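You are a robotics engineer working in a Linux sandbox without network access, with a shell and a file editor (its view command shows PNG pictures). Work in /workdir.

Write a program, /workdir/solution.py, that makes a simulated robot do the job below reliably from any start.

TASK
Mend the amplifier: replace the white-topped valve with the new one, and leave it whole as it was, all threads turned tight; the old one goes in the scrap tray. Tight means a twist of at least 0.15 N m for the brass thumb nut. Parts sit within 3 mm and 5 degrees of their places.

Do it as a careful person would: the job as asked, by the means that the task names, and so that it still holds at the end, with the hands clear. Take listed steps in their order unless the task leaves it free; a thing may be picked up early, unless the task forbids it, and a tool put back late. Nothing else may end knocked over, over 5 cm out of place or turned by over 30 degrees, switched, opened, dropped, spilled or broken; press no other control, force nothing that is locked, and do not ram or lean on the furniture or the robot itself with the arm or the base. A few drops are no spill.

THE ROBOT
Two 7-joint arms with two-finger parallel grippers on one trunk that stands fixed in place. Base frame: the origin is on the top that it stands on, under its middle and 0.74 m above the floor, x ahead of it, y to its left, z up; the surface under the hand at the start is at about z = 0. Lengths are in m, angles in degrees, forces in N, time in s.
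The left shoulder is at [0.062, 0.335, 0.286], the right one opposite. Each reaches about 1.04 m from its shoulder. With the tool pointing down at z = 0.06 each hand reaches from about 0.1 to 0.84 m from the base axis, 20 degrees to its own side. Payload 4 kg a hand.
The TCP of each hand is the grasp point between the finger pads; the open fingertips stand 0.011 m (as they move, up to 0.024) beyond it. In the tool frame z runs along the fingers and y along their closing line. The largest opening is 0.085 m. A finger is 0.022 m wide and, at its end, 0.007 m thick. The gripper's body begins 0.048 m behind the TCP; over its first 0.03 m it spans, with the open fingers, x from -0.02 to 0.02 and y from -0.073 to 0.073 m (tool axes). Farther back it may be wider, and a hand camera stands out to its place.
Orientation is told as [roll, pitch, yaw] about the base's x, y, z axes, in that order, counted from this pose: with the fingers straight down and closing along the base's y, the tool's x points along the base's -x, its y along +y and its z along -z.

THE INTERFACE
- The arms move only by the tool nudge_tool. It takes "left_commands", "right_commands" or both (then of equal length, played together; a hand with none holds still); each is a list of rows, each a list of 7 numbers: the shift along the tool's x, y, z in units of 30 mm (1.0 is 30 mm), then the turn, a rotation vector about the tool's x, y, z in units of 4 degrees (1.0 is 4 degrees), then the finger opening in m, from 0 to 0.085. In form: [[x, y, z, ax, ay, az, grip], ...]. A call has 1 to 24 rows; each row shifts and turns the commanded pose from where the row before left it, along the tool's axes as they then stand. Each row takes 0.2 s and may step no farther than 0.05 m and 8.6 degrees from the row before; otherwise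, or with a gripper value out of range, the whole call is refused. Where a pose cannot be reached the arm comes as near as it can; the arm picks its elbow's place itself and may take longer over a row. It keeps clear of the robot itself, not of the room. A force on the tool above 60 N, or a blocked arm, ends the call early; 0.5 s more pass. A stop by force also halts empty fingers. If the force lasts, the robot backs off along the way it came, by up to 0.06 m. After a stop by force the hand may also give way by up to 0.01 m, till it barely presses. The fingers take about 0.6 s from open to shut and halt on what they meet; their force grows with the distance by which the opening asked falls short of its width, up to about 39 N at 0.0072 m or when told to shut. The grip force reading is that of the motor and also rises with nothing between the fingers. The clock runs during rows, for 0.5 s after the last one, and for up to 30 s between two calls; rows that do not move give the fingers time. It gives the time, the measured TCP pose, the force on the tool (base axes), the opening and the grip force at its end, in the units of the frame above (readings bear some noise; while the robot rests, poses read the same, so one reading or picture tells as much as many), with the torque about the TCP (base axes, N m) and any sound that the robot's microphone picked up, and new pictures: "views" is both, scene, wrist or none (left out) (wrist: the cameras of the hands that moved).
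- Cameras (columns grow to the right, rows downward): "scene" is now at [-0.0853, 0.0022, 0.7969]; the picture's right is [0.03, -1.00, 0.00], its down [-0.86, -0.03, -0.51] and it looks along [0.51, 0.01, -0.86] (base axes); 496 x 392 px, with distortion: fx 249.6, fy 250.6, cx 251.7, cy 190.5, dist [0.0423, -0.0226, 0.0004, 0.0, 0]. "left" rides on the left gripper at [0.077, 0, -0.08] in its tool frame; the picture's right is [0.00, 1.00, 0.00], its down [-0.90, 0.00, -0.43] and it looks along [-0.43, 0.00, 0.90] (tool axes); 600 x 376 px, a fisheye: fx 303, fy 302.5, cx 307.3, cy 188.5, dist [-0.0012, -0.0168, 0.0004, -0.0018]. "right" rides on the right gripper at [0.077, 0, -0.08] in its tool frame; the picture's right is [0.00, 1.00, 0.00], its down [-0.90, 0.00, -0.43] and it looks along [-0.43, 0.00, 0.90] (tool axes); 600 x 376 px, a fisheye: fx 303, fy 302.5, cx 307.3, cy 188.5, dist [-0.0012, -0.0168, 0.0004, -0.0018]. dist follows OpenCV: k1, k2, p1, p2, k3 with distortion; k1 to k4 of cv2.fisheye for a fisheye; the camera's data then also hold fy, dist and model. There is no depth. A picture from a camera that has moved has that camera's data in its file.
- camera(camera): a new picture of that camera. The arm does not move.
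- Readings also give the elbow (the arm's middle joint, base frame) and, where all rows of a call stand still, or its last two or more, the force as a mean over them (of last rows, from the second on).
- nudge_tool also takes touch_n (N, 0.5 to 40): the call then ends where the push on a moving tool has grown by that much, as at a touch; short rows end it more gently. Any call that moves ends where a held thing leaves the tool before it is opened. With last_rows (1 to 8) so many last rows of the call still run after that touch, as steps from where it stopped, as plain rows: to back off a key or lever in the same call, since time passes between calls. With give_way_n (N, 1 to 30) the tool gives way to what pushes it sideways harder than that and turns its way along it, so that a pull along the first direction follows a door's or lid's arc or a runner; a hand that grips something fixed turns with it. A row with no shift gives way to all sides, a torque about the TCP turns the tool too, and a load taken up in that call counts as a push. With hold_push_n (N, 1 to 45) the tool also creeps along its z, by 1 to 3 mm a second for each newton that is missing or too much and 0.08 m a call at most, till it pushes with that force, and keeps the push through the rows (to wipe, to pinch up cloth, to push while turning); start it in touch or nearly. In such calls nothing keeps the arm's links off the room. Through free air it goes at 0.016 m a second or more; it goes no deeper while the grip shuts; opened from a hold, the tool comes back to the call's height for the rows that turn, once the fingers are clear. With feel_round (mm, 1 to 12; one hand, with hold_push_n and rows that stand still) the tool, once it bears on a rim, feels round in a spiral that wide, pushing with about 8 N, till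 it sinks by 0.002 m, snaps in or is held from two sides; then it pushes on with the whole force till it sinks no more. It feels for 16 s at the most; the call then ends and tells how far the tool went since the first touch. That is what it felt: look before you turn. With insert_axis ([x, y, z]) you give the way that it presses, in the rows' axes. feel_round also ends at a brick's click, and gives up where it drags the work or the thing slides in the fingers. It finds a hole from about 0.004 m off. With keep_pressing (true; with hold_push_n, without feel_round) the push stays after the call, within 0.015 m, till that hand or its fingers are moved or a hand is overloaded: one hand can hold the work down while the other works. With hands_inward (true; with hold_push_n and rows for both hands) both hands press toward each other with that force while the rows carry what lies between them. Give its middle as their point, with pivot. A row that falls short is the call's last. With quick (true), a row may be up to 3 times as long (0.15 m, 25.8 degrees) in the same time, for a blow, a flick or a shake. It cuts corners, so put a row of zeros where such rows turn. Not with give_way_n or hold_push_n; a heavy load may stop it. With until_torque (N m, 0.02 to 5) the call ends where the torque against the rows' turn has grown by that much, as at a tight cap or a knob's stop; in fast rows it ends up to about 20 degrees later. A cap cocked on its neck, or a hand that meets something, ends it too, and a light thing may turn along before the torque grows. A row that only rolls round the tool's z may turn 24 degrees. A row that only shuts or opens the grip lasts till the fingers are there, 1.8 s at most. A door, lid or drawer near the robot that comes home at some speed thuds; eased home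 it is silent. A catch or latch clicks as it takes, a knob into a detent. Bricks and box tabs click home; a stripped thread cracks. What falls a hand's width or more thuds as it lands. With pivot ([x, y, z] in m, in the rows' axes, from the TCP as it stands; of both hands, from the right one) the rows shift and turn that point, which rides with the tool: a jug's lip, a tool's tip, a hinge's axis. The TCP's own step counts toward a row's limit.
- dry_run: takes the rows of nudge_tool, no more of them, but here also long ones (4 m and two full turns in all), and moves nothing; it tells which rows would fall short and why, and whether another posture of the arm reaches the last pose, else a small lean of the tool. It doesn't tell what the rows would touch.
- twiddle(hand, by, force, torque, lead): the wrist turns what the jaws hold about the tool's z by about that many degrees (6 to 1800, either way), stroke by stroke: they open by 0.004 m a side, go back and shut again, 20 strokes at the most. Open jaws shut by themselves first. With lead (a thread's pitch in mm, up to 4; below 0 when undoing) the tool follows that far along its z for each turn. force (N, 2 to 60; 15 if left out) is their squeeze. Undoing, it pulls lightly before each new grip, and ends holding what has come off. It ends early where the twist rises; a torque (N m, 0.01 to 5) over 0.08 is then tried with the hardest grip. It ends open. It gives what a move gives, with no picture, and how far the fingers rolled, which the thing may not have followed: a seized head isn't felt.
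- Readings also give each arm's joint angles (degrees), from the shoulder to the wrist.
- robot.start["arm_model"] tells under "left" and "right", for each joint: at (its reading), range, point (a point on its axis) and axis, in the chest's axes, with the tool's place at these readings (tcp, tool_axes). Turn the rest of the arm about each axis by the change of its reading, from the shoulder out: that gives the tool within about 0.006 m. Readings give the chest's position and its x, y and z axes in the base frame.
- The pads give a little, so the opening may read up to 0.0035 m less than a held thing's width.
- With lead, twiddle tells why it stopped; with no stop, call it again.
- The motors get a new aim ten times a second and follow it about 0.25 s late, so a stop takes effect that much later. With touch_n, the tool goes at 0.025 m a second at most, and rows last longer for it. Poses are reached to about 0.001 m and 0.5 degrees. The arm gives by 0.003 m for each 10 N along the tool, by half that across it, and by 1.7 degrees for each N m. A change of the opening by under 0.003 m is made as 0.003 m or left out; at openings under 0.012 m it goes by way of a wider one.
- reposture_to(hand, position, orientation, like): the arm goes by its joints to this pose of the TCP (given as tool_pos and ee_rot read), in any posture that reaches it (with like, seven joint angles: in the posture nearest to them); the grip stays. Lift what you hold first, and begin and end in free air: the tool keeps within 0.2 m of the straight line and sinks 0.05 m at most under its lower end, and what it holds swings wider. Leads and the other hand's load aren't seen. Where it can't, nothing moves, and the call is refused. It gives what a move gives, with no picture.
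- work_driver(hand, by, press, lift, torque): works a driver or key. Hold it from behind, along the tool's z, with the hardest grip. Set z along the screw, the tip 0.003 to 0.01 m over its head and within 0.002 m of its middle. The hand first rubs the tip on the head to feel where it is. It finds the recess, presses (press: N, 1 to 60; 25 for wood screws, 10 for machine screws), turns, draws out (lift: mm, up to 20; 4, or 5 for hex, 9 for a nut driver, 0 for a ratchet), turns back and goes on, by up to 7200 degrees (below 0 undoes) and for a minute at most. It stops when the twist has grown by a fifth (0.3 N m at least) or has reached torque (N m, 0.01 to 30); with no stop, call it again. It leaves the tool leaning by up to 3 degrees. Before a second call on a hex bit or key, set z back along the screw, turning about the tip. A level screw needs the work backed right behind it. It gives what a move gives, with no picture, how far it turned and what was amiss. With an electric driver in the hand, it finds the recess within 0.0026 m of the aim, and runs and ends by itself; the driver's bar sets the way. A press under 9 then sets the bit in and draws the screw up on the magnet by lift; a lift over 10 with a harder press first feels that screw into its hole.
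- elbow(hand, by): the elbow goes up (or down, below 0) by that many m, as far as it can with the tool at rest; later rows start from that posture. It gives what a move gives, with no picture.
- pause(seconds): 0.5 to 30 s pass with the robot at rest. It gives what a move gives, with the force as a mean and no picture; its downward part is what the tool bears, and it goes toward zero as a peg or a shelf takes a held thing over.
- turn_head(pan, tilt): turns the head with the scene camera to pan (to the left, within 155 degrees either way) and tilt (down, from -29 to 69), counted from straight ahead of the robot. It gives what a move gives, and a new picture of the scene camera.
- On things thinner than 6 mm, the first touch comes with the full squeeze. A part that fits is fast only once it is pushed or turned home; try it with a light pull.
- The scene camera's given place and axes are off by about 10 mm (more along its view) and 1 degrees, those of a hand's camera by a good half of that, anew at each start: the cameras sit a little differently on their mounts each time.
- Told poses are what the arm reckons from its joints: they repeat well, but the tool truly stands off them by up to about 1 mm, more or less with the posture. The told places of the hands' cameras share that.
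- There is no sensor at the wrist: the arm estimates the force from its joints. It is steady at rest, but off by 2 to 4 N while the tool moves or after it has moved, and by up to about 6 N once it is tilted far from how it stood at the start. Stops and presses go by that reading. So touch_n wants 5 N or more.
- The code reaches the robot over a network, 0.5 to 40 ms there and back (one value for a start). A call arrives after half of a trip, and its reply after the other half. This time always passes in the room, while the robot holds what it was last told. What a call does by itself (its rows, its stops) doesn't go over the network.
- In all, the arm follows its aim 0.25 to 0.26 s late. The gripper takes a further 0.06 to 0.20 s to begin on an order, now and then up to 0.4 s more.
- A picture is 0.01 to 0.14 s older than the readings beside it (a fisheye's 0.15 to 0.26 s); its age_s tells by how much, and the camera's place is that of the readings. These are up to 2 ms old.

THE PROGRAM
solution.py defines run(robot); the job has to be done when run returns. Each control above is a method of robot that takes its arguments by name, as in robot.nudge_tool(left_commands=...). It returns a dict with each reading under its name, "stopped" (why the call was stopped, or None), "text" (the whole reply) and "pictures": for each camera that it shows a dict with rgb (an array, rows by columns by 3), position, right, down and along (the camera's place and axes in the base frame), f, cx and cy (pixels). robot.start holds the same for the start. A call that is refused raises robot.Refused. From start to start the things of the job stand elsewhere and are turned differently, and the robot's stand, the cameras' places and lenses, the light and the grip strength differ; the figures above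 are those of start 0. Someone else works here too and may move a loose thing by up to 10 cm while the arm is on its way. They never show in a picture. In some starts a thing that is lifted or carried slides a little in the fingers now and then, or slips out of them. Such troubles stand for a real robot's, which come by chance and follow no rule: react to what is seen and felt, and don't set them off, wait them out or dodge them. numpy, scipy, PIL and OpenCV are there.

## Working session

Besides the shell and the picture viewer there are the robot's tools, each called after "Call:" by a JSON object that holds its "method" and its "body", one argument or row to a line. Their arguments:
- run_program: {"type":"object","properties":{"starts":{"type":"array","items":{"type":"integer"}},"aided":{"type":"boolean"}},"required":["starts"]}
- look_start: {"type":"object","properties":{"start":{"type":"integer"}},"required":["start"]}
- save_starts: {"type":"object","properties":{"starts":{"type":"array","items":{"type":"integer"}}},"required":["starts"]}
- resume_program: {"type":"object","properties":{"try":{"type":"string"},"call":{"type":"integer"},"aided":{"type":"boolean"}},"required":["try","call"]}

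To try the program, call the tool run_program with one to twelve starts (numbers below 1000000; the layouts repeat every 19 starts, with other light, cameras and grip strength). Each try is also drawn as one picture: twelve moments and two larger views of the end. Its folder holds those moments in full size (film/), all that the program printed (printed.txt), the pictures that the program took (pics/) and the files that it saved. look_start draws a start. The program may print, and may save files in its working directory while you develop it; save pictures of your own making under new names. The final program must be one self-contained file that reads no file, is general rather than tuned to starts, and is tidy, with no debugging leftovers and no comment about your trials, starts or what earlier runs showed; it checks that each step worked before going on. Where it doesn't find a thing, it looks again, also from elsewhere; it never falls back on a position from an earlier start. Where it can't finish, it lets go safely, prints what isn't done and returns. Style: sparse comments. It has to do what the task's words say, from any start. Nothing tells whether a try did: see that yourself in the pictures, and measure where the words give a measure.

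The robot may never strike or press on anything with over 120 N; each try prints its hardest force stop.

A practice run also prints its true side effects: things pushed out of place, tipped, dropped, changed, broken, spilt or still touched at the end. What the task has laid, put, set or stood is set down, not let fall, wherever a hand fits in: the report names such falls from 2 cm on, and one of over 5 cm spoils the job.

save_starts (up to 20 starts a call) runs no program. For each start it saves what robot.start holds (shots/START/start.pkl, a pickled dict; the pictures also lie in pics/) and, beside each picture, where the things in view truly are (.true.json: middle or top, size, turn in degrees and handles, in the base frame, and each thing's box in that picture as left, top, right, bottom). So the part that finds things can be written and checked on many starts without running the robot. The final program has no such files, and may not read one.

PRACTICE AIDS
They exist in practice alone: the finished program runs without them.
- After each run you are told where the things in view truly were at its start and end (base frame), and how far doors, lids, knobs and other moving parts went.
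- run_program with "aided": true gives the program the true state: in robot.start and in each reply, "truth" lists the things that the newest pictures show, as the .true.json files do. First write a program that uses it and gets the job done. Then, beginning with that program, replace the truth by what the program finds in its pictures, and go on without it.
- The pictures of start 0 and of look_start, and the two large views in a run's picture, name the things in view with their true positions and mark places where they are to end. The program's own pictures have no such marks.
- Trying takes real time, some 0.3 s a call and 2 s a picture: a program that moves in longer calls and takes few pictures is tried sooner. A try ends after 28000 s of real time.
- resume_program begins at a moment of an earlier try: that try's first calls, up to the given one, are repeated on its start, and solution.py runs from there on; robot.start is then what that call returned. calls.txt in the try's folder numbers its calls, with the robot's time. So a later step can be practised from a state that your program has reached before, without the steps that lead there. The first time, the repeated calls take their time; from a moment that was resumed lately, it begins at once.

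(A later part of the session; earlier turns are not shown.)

```bash
cd /workdir && sed -n 641,1250p solution.py
```

```text
    """The colours at those of the valve's points that face a camera."""
    seen = [(v, v.project(valve.at(points[unit(normals) @ valve.R.T @ unit(v.t - valve.p) > 0.3]))) for v in views]
    return np.vstack([v.colour(uv)[v.shows(uv)] for v, uv in seen] + [np.zeros(3)])


def brownness(views, valve, low, high):
    rings = lathe(*((h, 0.015) for h in np.linspace(low, high, 6)))
    return np.median(ratio(surface(views, valve, rings, rings * [1, 1, 0]), 0, 1))


def top_level(views, valve):
    """How light the valve's dome is."""
    rings = lathe(*DOME[1:])
    return np.median(light(surface(views, valve, rings, rings - DOME[0][0] * UP)))


def fit_lying_valve(views, middle, axis, ground):
    """Fits it either way round; the brown base tells which is right."""
    options = []
    for way in (axis, -axis):
        valve = new_valve(middle - VALVE_MIDDLE * way, axes(way, UP))
        valve.free = [0, 1, 5]
        for reaches in ((12, 8), (5, 3), (2.5,)):
            settle(valve, ground)
            support = fit(views, [valve], reaches)
        lead = brownness(views, valve, 0.016, 0.032) - brownness(views, valve, 0.04, 0.07)
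        options.append((lead + 0.002 * support[BASE] / len(views), valve))
    return max(options, key=lambda option: option[0])[1]


def spot_valve(views, near, board):
    spots = [locate([view], is_dark, np.r_[near[:2], 0.021], 0.22, (0.064, 0.016), (0.095, 0.04)) for view in views]
    options = [fit_lying_valve(views, p, rot(UP, yaw) @ X, board) for score, p, yaw in spots if score > 0.6]
    return best_borne_out(views, options, near, 0.25)


def spot_valve_on_chassis(views, near, amp):
    deck = Thing([], amp.p, amp.R, bulk=amp.bulk[:2])
    score, p, yaw = locate(views, is_dark, amp.at([0.02, 0, CHASSIS_TOP + 0.016]), 0.12, (0.064, 0.016), (0.095, 0.04))
    found = score > 0.5 and floor_under(p[None], deck) > 0
    return best_borne_out(views, [fit_lying_valve(views, p, rot(UP, yaw) @ X, deck)] if found else [], near, 0.1)


def see_through(views, points):
    """The share of the points behind which the chassis, the board or the bench shows."""
    uvs = [(view, view.project(points)) for view in views]
    return np.mean(np.concatenate([is_ground(view.colour(uv))[view.shows(uv)] for view, uv in uvs] + [[1.0]]))


def still_there(view, thing, within=0.006):
    """Whether a look from close by shows the thing where it is thought to be."""
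    seen = copy.copy(thing)
    fit([view], [seen], (20, 12, 6, 3))
    return apart(seen.p, thing.p) < within and borne_out([view], seen) > 0.15


def holds_valve(view, tray):
    """Whether the dark base of a valve shows inside the tray."""
    inside = box(np.linspace(-0.034, 0.034, 35), np.linspace(-0.05, 0.05, 51), (TRAY_FLOOR + BASE_WIDTH / 2,))
    uv = view.project(tray.at(inside).reshape(35, 51, 3))
    dark = (1 - is_lit(view.colour(uv))) * view.shows(uv)
    return cv2.blur(dark, (8, 8), borderType=cv2.BORDER_CONSTANT).max() > 0.85


def line_angle(views, valve, profile, contrast):
    """Where round the valve a white line of that profile runs, in degrees from its x axis; None if it is not seen."""
    angles = np.arange(0, 360, 2)
    normals = np.array([rot(UP, a) @ X for a in angles])
    points = valve.at(normals[:, None] * profile[:, 1:] + profile[:, :1] * UP)
    best = contrast, None
    for view in views:
        uv = view.project(points)
        level = np.percentile(light(view.colour(uv)), 30, axis=1)
        level = (np.roll(level, 1) + level + np.roll(level, -1)) / 3
        facing = np.sum(normals @ valve.R.T * unit(view.t - points[:, 0]), 1)
        ridge = level - np.maximum(np.roll(level, 7), np.roll(level, -7))
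        ridge *= (facing > 0.4) * (view.shows(uv).mean(1) > 0.7)
        if ridge.max() > best[0]:
            around = np.arange(-5, 6)
            weight = np.maximum(ridge[(np.argmax(ridge) + around) % len(angles)] - ridge.max() / 2, 0)
            best = ridge.max(), wrap(angles[np.argmax(ridge)] + 2 * (weight @ around) / weight.sum())
    return best[1]


# ---------------------------------------------------------------- arms

DOWN = np.diag([-1.0, 1.0, -1.0])
WIDE = 0.085
HAND_LENGTH, UPPER_ARM, FOREARM = 0.3095, 0.4208, 0.3143
READY, PARKED = [50, -3, 0, 108, 0, 75], [20, -28, 0, 48, 0, 105]

Load = namedtuple('Load', 'name thing width')


class Trouble(Exception):
    pass


def require(condition, complaint):
    if not condition:
        raise Trouble(complaint)


def turn_between(A, B):
    return Rot.from_matrix(A.T @ B).as_rotvec(degrees=True)


def angle_between(A, B):
    return np.linalg.norm(turn_between(A, B))


class Chain:
    def __init__(self, model, origin, chest_axes):
        chest = np.array(chest_axes).T
        self.at, self.limit = np.array(model['at']), np.array(model['range'])
        self.point = np.array(model['point']) @ chest.T + origin
        self.axis = unit(np.array(model['axis']) @ chest.T)
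        self.tcp, self.tool = chest @ model['tcp'] + origin, chest @ np.array(model['tool_axes']).T
        self.shoulder = self.point[1]
        self.roll_sign = np.sign(self.axis[6] @ self.tool[:, 2])

    def forward(self, q):
        R, t, points, directions = np.eye(3), np.zeros(3), [], []
        turns = Rot.from_rotvec(self.axis * np.radians(q - self.at)[:, None]).as_matrix()
        for p, a, T in zip(self.point, self.axis, turns):
            points.append(R @ p + t)
            directions.append(R @ a)
            R, t = R @ T, t + R @ (p - T @ p)
        return R @ self.tcp + t, R @ self.tool, np.array(points), np.array(directions)

    def posture(self, p, R):
        """The elbow-up joint angles nearest to the pose, and their ease: below 0 out of reach, 1 well within it."""
        w = p - HAND_LENGTH * R[:, 2] - self.shoulder
        span = np.linalg.norm(w)
        d = np.clip(span, 0.26, 0.722)
        lean = np.arccos(w[2] / span) - np.arccos((UPPER_ARM**2 + d * d - FOREARM**2) / (2 * UPPER_ARM * d))
        bend = np.pi - np.arccos((UPPER_ARM**2 + FOREARM**2 - d * d) / (2 * UPPER_ARM * FOREARM))
        q = np.array([heading(w) * np.sign(self.axis[0, 2]), np.degrees(lean), 0, np.degrees(bend), 0, 0, 0])
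        _, straight, _, a = self.forward(q)
        B = np.column_stack([a[4], a[5], np.cross(a[4], a[5])])
        q[4:] = Rot.from_matrix(B.T @ R @ straight.T @ B).as_euler('XYX', degrees=True) * [1, 1, np.sign(a[4] @ a[6])]
        return q, min(1, (0.722 - span) / 0.04, (span - 0.26) / 0.04, (150 - abs(q[4])) / 30,
                      (q[5] - 8) / 15, (113 - q[5]) / 15, (168 - abs(q[6])) / 35)


class Link:
    def __init__(self, robot):
        self.robot, self.state = robot, dict(robot.start)
        self.unseated = 0
        self.arms = Arm(self, 'left'), Arm(self, 'right')
        self.posts = [Post(np.zeros(3), 0.04)] + [Post(arm.chain.point[0], 0.06) for arm in self.arms]

    def away(self, p):
        """The place nearest to p where a hand can turn freely beside the robot's posts."""
        for post in self.posts:
            p = p + unit((p - post.p) * [1, 1, 0]) * max(0.11 - post.distance(p[None])[0], 0)
        return p

    def call(self, name, **arguments):
        try:
            reply = getattr(self.robot, name)(**arguments)
        except self.robot.Refused as refusal:
            raise Trouble(f'{name} was refused: {refusal}') from None
        self.state.update(reply)
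        heard = ' '.join(line for line in reply['text'].splitlines() if line.startswith('heard'))
        self.unseated += heard.count('pop') - heard.count('snap')
        for arm in self.arms:
            if arm.load and not arm.holding:
                raise Trouble(f'the {arm.load.name} slipped out of the {arm.side} hand')
        return reply


class Arm:
    def __init__(self, link, side):
        start = link.state
        self.link, self.side, self.camera = link, side, Camera()
        self.chain = Chain(start['arm_model'][side], np.array(start['chest position']), start['chest axes'])
        self.grip, self.load = WIDE, None
        self.sync()

    def read(self, name):
        return np.array(self.link.state[f'{self.side}_{name}'])

    @property
    def p(self):
        return self.read('tool_pos')

    @property
    def R(self):
        return Rot.from_euler('xyz', self.read('ee_rot'), degrees=True).as_matrix() @ DOWN

    @property
    def q(self):
        return self.read('joint angles')

    @property
    def gap(self):
        return float(self.read('finger_gap'))

    @property
    def parked(self):
        return self.p[2] > 0.6

    @property
    def holding(self):
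        return self.load is not None and self.gap > self.load.width - 0.008

    @property
    def carried(self):
        return self.load.thing.carried(self.p, self.R)

    def placing(self, place):
        """The hand's pose with its load at that place."""
        R = place.R @ self.load.thing.R.T
        return place.p - R @ self.load.thing.p, R

    def sync(self):
        self.aim_p, self.aim_R = self.p, self.R

    def ease(self, p, R):
        return self.chain.posture(p, R)[1]

    def rolled(self, p, R, wrist):
        """R rolled about the fingers so that the last joint stands at this angle."""
        return R @ rot(UP, (wrist - self.chain.posture(p, R)[0][6]) * self.chain.roll_sign)

    def leaned(self, p, R):
        """R leaned toward or away from the shoulder by as little as brings p within reach."""
        across = unit(np.cross(p - self.chain.shoulder, UP))
        options = [rot(across, sign * deg) @ R for deg in range(0, 45, 4) for sign in (1, -1)]
        return next((T for T in options if self.ease(p, T) > 0.2), R)

    def plumb(self, p, wrist=0.0):
        return p, self.rolled(p, DOWN, wrist)

    def upright(self, p, wrist=0.0):
        return self.rolled(p, self.leaned(p, self.rolled(p, DOWN, 0.0)), wrist)

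    def follow(self, poses, **options):
        """Runs the tool through the poses; returns why it stopped, or None."""
        for first in range(0, len(poses), 24):
            rows = []
            for p, R in poses[first:first + 24]:
                step = np.r_[self.aim_R.T @ (p - self.aim_p) / 0.03, turn_between(self.aim_R, R) / 4, self.grip]
                rows.append(step.tolist())
                self.aim_p, self.aim_R = p, R
            stopped = self.link.call('nudge_tool', **{f'{self.side}_commands': rows}, **options)['stopped']
            if stopped or 'hold_push_n' in options:
                self.sync()
            if stopped:
                return stopped
        return None

    def line(self, p, R=None, step=0.04, **options):
        turn = turn_between(self.aim_R, self.aim_R if R is None else R)
        n = int(max(np.linalg.norm(p - self.aim_p) / step, np.linalg.norm(turn) / 8.4)) + 1
        shares = np.arange(1, n + 1) / n
        return self.follow([(self.aim_p + s * (p - self.aim_p), self.aim_R @ rot(turn, s)) for s in shares], **options)

    def arrive(self, p, R, within):
        for _ in range(3):
            if np.linalg.norm(self.p - p) < within and angle_between(self.R, R) < 600 * within:
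                return
            self.sync()
            if self.line(p, R):
                break
        if np.linalg.norm(self.p - p) > within + 0.002 or angle_between(self.R, R) > 600 * within + 1:
            self.sync()
            raise Trouble(f'the {self.side} hand did not get where it was sent')

    def retreat(self, start, stopped):
        """If a move through free air was stopped, goes back some way toward its start."""
        if stopped:
            self.line(self.aim_p + np.clip(start - self.aim_p, -0.05, 0.05), step=0.01)
            raise Trouble(stopped)

    def move(self, p, R=None, step=0.04, within=0.003):
        R = self.aim_R if R is None else R
        self.retreat(self.aim_p, self.line(p, R, step))
        self.arrive(p, R, within)

    def path(self, p, R):
        """Poses along the straight line to p, turning the way that the wrist joints allow."""
        start, goal = self.chain.posture(self.aim_p, self.aim_R)[0], self.chain.posture(p, R)[0]
        start[4:] = self.q[4:] + wrap(start[4:] - self.q[4:])
        turns = [self.chain.forward(q)[1] for q in np.linspace(start, goal, 21)]
        fastest = 20 * max(angle_between(A, B) for A, B in zip(turns, turns[1:]))
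        n = int(max(np.linalg.norm(p - self.aim_p) / 0.04, fastest / 7.8)) + 1
        places, postures = np.linspace(self.aim_p, p, n + 1)[1:], np.linspace(start, goal, n + 1)[1:]
        return [(at, self.chain.forward(q)[1]) for at, q in zip(places, postures)]

    def travel(self, p, R, within=0.003):
        self.retreat(self.aim_p, self.follow(self.path(p, R)))
        self.arrive(p, R, within)

    def swing(self, joints, wrist):
        """Goes by the joints into the posture."""
        q = np.r_[joints, np.clip(wrist, -150, 150)]
        p, R = self.chain.forward(q)[:2]
        angles = Rot.from_matrix(R @ DOWN).as_euler('xyz', degrees=True)
        stopped = self.link.call('reposture_to', hand=self.side, position=p.tolist(), orientation=angles.tolist(),
                                 like=q.tolist())['stopped']
        self.sync()
        require(not stopped, stopped)

    def rise(self, z):
        """Goes up to no less than z, and out from beside a post."""
        above = np.r_[self.aim_p[:2], max(z, self.aim_p[2])]
        for p in (above, self.link.away(above)):
            if np.linalg.norm(p - self.aim_p) > 0.004:
                self.move(p, self.leaned(p, self.aim_R), step=0.025, within=0.015)

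    def cross(self, p, R, z=0.21, within=0.003):
        """Goes up, over at no less than z, and down to the pose."""
        above = np.r_[p[:2], max(z, p[2])]
        clear = self.link.away(above)
        goal = self.chain.posture(clear + 0.04 * UP, self.leaned(clear + 0.04 * UP, R))[0]
        if self.parked:
            self.swing(READY, self.q[6] + np.clip(goal[6] - self.q[6], -60, 60))
        self.rise(z)
        twisted = abs(self.q[2]) > 60 and all(arm is self or arm.parked for arm in self.link.arms)
        if twisted or min(self.ease(*pose) for pose in self.path(clear, self.leaned(clear, R))) < 0:
            self.rise(z + 0.04)
            try:
                self.swing(goal[:6], goal[6])
            except Trouble:
                self.rise(0.3)
                self.swing(READY, self.q[6])
        for stage, onward in ((clear, above), (above, p)):
            if np.linalg.norm(stage - onward) > 0.001:
                self.travel(stage, self.leaned(stage, R), within=0.02)
        self.travel(p, R, within)

    def park(self):
        if not self.parked:
            self.rise(0.26)
            self.swing(READY, self.q[6])
            self.swing(PARKED, self.q[6])

    def wait(self, rows=1, **options):
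        return self.follow([(self.aim_p, self.aim_R)] * rows, **options)

    def spin(self, deg, advance=0.0, step=11.7, **options):
        n = int(abs(deg) / step) + 1
        p, R, shares = self.aim_p, self.aim_R, np.arange(1, n + 1) / n
        return self.follow([(p + s * advance * R[:, 2], R @ rot(UP, s * deg)) for s in shares], **options)

    def feel(self, p, step=0.002, force=7):
        """Goes toward p till something is touched, and tells whether it was."""
        for attempt in range(5):
            before = self.p
            if not self.line(p, step=step, touch_n=force):
                return False
            if attempt and np.linalg.norm(self.p - before) < 0.0015:
                break
        return True

    def open(self, gap):
        self.load = None
        if self.grip != gap:
            self.grip = gap
            self.wait()

    def shut(self, width):
        self.grip = 0.0
        self.wait()
        require(abs(self.gap - width) < 0.002, f'the {self.side} hand shut to {self.gap:.4f} m instead of {width} m')

    def take(self, name, thing, width):
        """Shuts on the thing, which the jaws centre and square up between them."""
        self.shut(width)
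        held = thing.relative(self.p, self.R)
        middle = held.middle * [1, 0, 1]
        held.R = axes(held.R[:, 2] * (X + UP if abs(held.R[1, 2]) < 0.6 else Y), held.R[:, 0])
        held.p += middle - held.middle
        self.load = Load(name, held, width)

    def back_off(self, by, step=0.015):
        self.move(self.aim_p - by * self.aim_R[:, 2], step=step, within=0.01)

    def picture(self):
        self.link.call('pause', seconds=0.5)
        return View(self.link.call('camera', camera=self.side)['pictures'][self.side], self.camera)

    def look(self):
        view = self.picture()
        view.hide_hand(self.p, self.R, self.gap)
        return view.without([self.carried]) if self.load else view


# ---------------------------------------------------------------- the job

HAND = np.vstack([lattice(part, 0.015) for part in (
    PALM, box((-0.04, 0.04), (-0.04, 0.04), (-0.078, -0.35)), box((0.04, 0.1), (-0.025, 0.025), (-0.062, -0.2)))])
BASE_GRIP, GLASS_GRIP, GRIP_DEPTH = 0.024, 0.0664, 0.013
NUT_DEPTH, NUT_GRIP, CAGE_GRIP = 0.02, 0.0265, 0.0815
NUT_OPENING, CAGE_OPENING, VALVE_OPENING, PASSING_OPENING = 0.038, 0.068, 0.044, 0.056
STROKE, TIGHT = 264, 0.23
VALVE_MEETING, NUT_MEETING = np.array([0.33, 0.0, 0.25]), np.array([0.37, 0.0, 0.28])
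ALL_ROUND = 135, 45, -45, -135
LOOKOUTS = (-0.06, -0.2), (-0.06, 0.2), (-0.14, 0), (0.07, -0.2), (0.07, 0.2), (-0.02, -0.36), (-0.02, 0.36), (0, 0)
ATTEMPTS = 6


@functools.lru_cache(None)
def hand_points(*gaps):
    return np.vstack([lattice(part, 0.006) for gap in gaps for part in finger_boxes(gap)] + [HAND])


def clearance(points, things):
    return min(thing.distance(points).min() for thing in things)


def base_grasp(valve):
    """The hand's pose on the base of a valve whose x axis points at the hand, the camera on the side of the pins."""
    R = axes(-valve.R[:, 0], -valve.R[:, 2])
    return valve.at([0, 0, BASE_GRIP]) - GRIP_DEPTH * R[:, 2], R


def laid_valve(middle, way):
    return new_valve(middle - VALVE_MIDDLE * way, axes(way, UP))


def carrying_height(load):
    """High enough for the load to pass the stud, even while it is turned over."""
    return 0.255 if load.thing.R[2, 2] < -0.99 else 0.3


def by_top(load):
    return load.thing.R[2, 2] < -0.9


def by_base(load):
    return load.width == BASE_WIDTH and load.thing.R[0, 2] < 0


class Job:
    def __init__(self, robot):
        self.link = Link(robot)
        self.left, self.right = self.link.arms
        self.board = self.amp = self.socket = self.stand = None
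        self.loose = {}
        self.nut_out = 0.0
        self.tried_socket = False

    def other(self, arm):
        return self.right if arm is self.left else self.left

    def use(self, arm):
        self.other(arm).park()
        return arm

    def scout(self):
        return self.use(self.right if self.left.parked and not self.right.parked else self.left)

    @property
    def holder(self):
        return next((arm for arm in self.link.arms if arm.load), None)

    def fixtures(self):
        """The robot's own posts, the block on the board and the leaflet behind it."""
        block, leaflet = box((-0.022, 0.022), (-0.022, 0.022), (0, 0.025)), box((0, 0.02), (-0.26, 0.26), (0, 0.3))
        return self.link.posts + [Thing([], self.board.at([-0.064, -0.2, 0]), self.board.R, bulk=[block]),
                                  Thing([], self.board.at([0.145, 0, 0]), self.board.R @ rot(Y, 25), bulk=[leaflet])]

    def supports(self, but=''):
        """The board, the amplifier, its valves and, unless it stands aside, the cage on it."""
        valves = [self.seat(socket) for socket in SOCKETS if 'valve' not in but or socket is not self.socket]
        return [self.board, self.amp] + valves + [self.seated_cage()] * ('cage' not in self.loose)

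    def obstacles(self, but=''):
        return self.fixtures() + self.supports(but)[1:] + [thing for name, thing in self.loose.items() if name != but]

    # ---- looking

    def survey(self):
        self.amp, picture = None, self.link.state['pictures'].get('scene')
        for pan in (0, 30, -30, None):
            self.board = picture and spot_board(View(picture, Camera()))
            if self.board or pan is None:
                break
            picture = self.link.call('turn_head', pan=pan, tilt=62)['pictures']['scene']
        require(self.board, 'the parts board was not found')
        for arm in self.link.arms:
            if not arm.parked:
                side = np.sign(arm.chain.shoulder[1])
                arm.move(np.array([min(arm.p[0], 0.3), side * max(side * arm.p[1], 0.15), 0.34]), within=0.02)
        views = self.calibrate(self.use(self.right)) + self.calibrate(self.use(self.left))
        for name, end in itertools.product(('tray', 'new valve'), (0.24, -0.24)):
            place = self.board.at([-0.06, end, 0])
            nearest = sorted(views, key=lambda view: apart(view.t, place))[:4]
            found = name not in self.loose and self.spot(name, nearest, place)
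            if found:
                self.loose[name] = found

    def calibrate(self, arm):
        """Finds how the hand's camera really sits by fitting the board, the chassis and the nut from all round."""
        arm.camera.mount = np.zeros(6)
        centre, views, poses = self.amp or self.board, [], []
        for wrist, y, z in ((0, 0, 0.28), (135, 0, 0.22), (45, 0.12, 0.26), (45, -0.12, 0.26), (-45, 0, 0.22),
                            (-135, -0.12, 0.26), (-135, 0.12, 0.26)):
            p = centre.at([0 if self.amp else -0.02, y, z])
            arm.cross(p, arm.upright(p, wrist), within=0.02)
            views.append(arm.picture())
            poses.append((arm.p, arm.R, arm.gap))
        balance(arm.camera, views, self.board, 0.025)
        fit(views, [self.board], (30, 20, 10, 5), arm.camera)
        balance(arm.camera, views, self.board, 0.006)
        guesses = [spot_amplifier(view, centre.p, centre.yaw) for view in views]
        options = [guess for guess in guesses + [self.amp] if guess]
        for option in options:
            fit(views, [option], (20, 12, 6, 3))
        self.amp = best_borne_out(views, options, centre.p, 0.15)
        require(self.amp, 'the amplifier was not found')
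        fit(views, [self.board, self.amp], (10, 5), arm.camera)
        nut = new_nut(self.amp.at([0, 0, CAGE_TOP]))
        support = fit(views, [self.board, self.amp, nut], camera=arm.camera)
        require(support[BOARD] > 300 and support[CHASSIS] > 160 and support[NUT] > 30, 'the camera was not checked')
        for view, pose in zip(views, poses):
            view.hide_hand(*pose)
        return views

    def look_round(self, arm, place, z=0.21, wrists=(90, -90)):
        """Views of the place from above, by default from two opposite sides."""
        p = np.r_[place[:2], max(z, 0.245) if arm.load else z]
        out = (p - arm.chain.shoulder) * [1, 1, 0]
        p = self.link.away(p + unit(out) * (np.clip(np.linalg.norm(out), 0.27, 0.62) - np.linalg.norm(out)))
        views = []
        for wrist in sorted(wrists, reverse=bool(arm.q[6] > 0)):
            arm.cross(p, arm.upright(p, wrist), p[2], within=0.02)
            views.append(arm.look())
        return views

    def sight_amplifier(self, arm):
        """Fits the amplifier anew, and follows it if it has been moved."""
        for _ in range(4):
            before = self.amp
            views = self.look_round(arm, before.p)
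            guesses = [before, spot_amplifier(views[-1], before.p, before.yaw)]
            found = best_borne_out(views, fits_round(views, guesses, 0.006), before.middle, 0.15)
            self.amp = found or before
            if found and apart(found.p, before.p) < 0.015:
                fit(views, [found], (3, 2.5))
                return views
        raise Trouble('the amplifier was not found')

    def spot(self, name, views, near):
        """The loose thing as these views show it near that place, or None."""
        known, obstacles = self.loose.get(name), self.obstacles(name)
        beside = [thing for thing in obstacles if thing is not self.amp]
        if name == 'nut':
            others = self.fixtures() + [thing for other, thing in self.loose.items() if other != name]
            return spot_nut([view.without(others) for view in views], near, self.supports())
        if name == 'cage':
            return spot_cage(views, near, known, beside + [self.amp.above(CHASSIS_TOP)], self.board)
        clear = [view.without(obstacles) for view in views]
        if name == 'tray':
            guesses = [spot_tray(view, near) for view in clear] + [known]
            return best_borne_out(clear, fits_round(clear, guesses, 0.01), near, 0.35)
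        valve = spot_valve(clear, near, self.board)
        if valve is None and self.over_chassis(near):
            clear = [view.without(beside + [self.amp.above(PLATE_TOP)]) for view in views]
            return spot_valve_on_chassis(clear, near, self.amp)
        return valve

    def over_chassis(self, place):
        return floor_under(place[None], self.amp)[0] > 0

    def search(self, arm, name):
        """Finds a loose thing from above, where it was last or else anywhere round the board."""
        known = self.loose.get(name)
        places = [self.board.at([x, y, 0]) for x, y in LOOKOUTS]
        if known:
            places = sorted(places + [known.middle], key=lambda place: apart(place, known.middle))
        for place in places:
            for _ in range(3):
                wrists = ALL_ROUND if name == 'cage' or self.over_chassis(place) else (90, -90)
                found = self.spot(name, self.look_round(arm, place, 0.27 if name == 'cage' else 0.21, wrists), place)
                if found is None:
                    break
                self.loose[name] = found
                if apart(found.middle, place) < CLOSE:
                    return found
                place = found.middle
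        raise Trouble(f'the {name} was not found')

    def free_spot(self, arm, size, ends, hand_at):
        """The place on the bare board with most room for something of this size, where the hand can take its pose."""
        footprint = lattice(box((-size[0] / 2, size[0] / 2), (-size[1] / 2, size[1] / 2), (0,)), 0.012) @ self.board.R.T
        for end in ends:
            centre = self.board.at([0.05, end * 0.2, BOARD_TOP])
            views = self.look_round(arm, centre + 0.025 * X, 0.24, (120, 0, -120) if arm.load else (0,))
            grid, bare, _ = plan(views, is_board, centre, 0.2, 0.004)
            room = cv2.distanceTransform(cv2.medianBlur((bare > 0.4).astype(np.uint8), 5), cv2.DIST_L2, 3) * 0.004
            options = []
            for p in grid[20:-20:2, 20:-20:2].reshape(-1, 3):
                cells = np.round((p + footprint - grid[0, 0]) / 0.004).astype(int)
                margin = room[cells[:, 0], cells[:, 1]].min()
                if margin > 0.008 and self.amp.distance(p[None]) > 0.06:
                    options.append((min(margin, 0.05 * arm.ease(*hand_at(p))), tuple(p)))
            merit, p = max(options, default=(0, None))
            if merit > 0:
                return np.array(p)
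        raise Trouble('no room was found on the board')

    # ---- picking up and setting down

    def reach_for(self, arm, p, R, opening, clear, name, z=0.21):
        """Brings the open hand from that far back down onto its grasp, feeling its way."""
        arm.open(opening)
```

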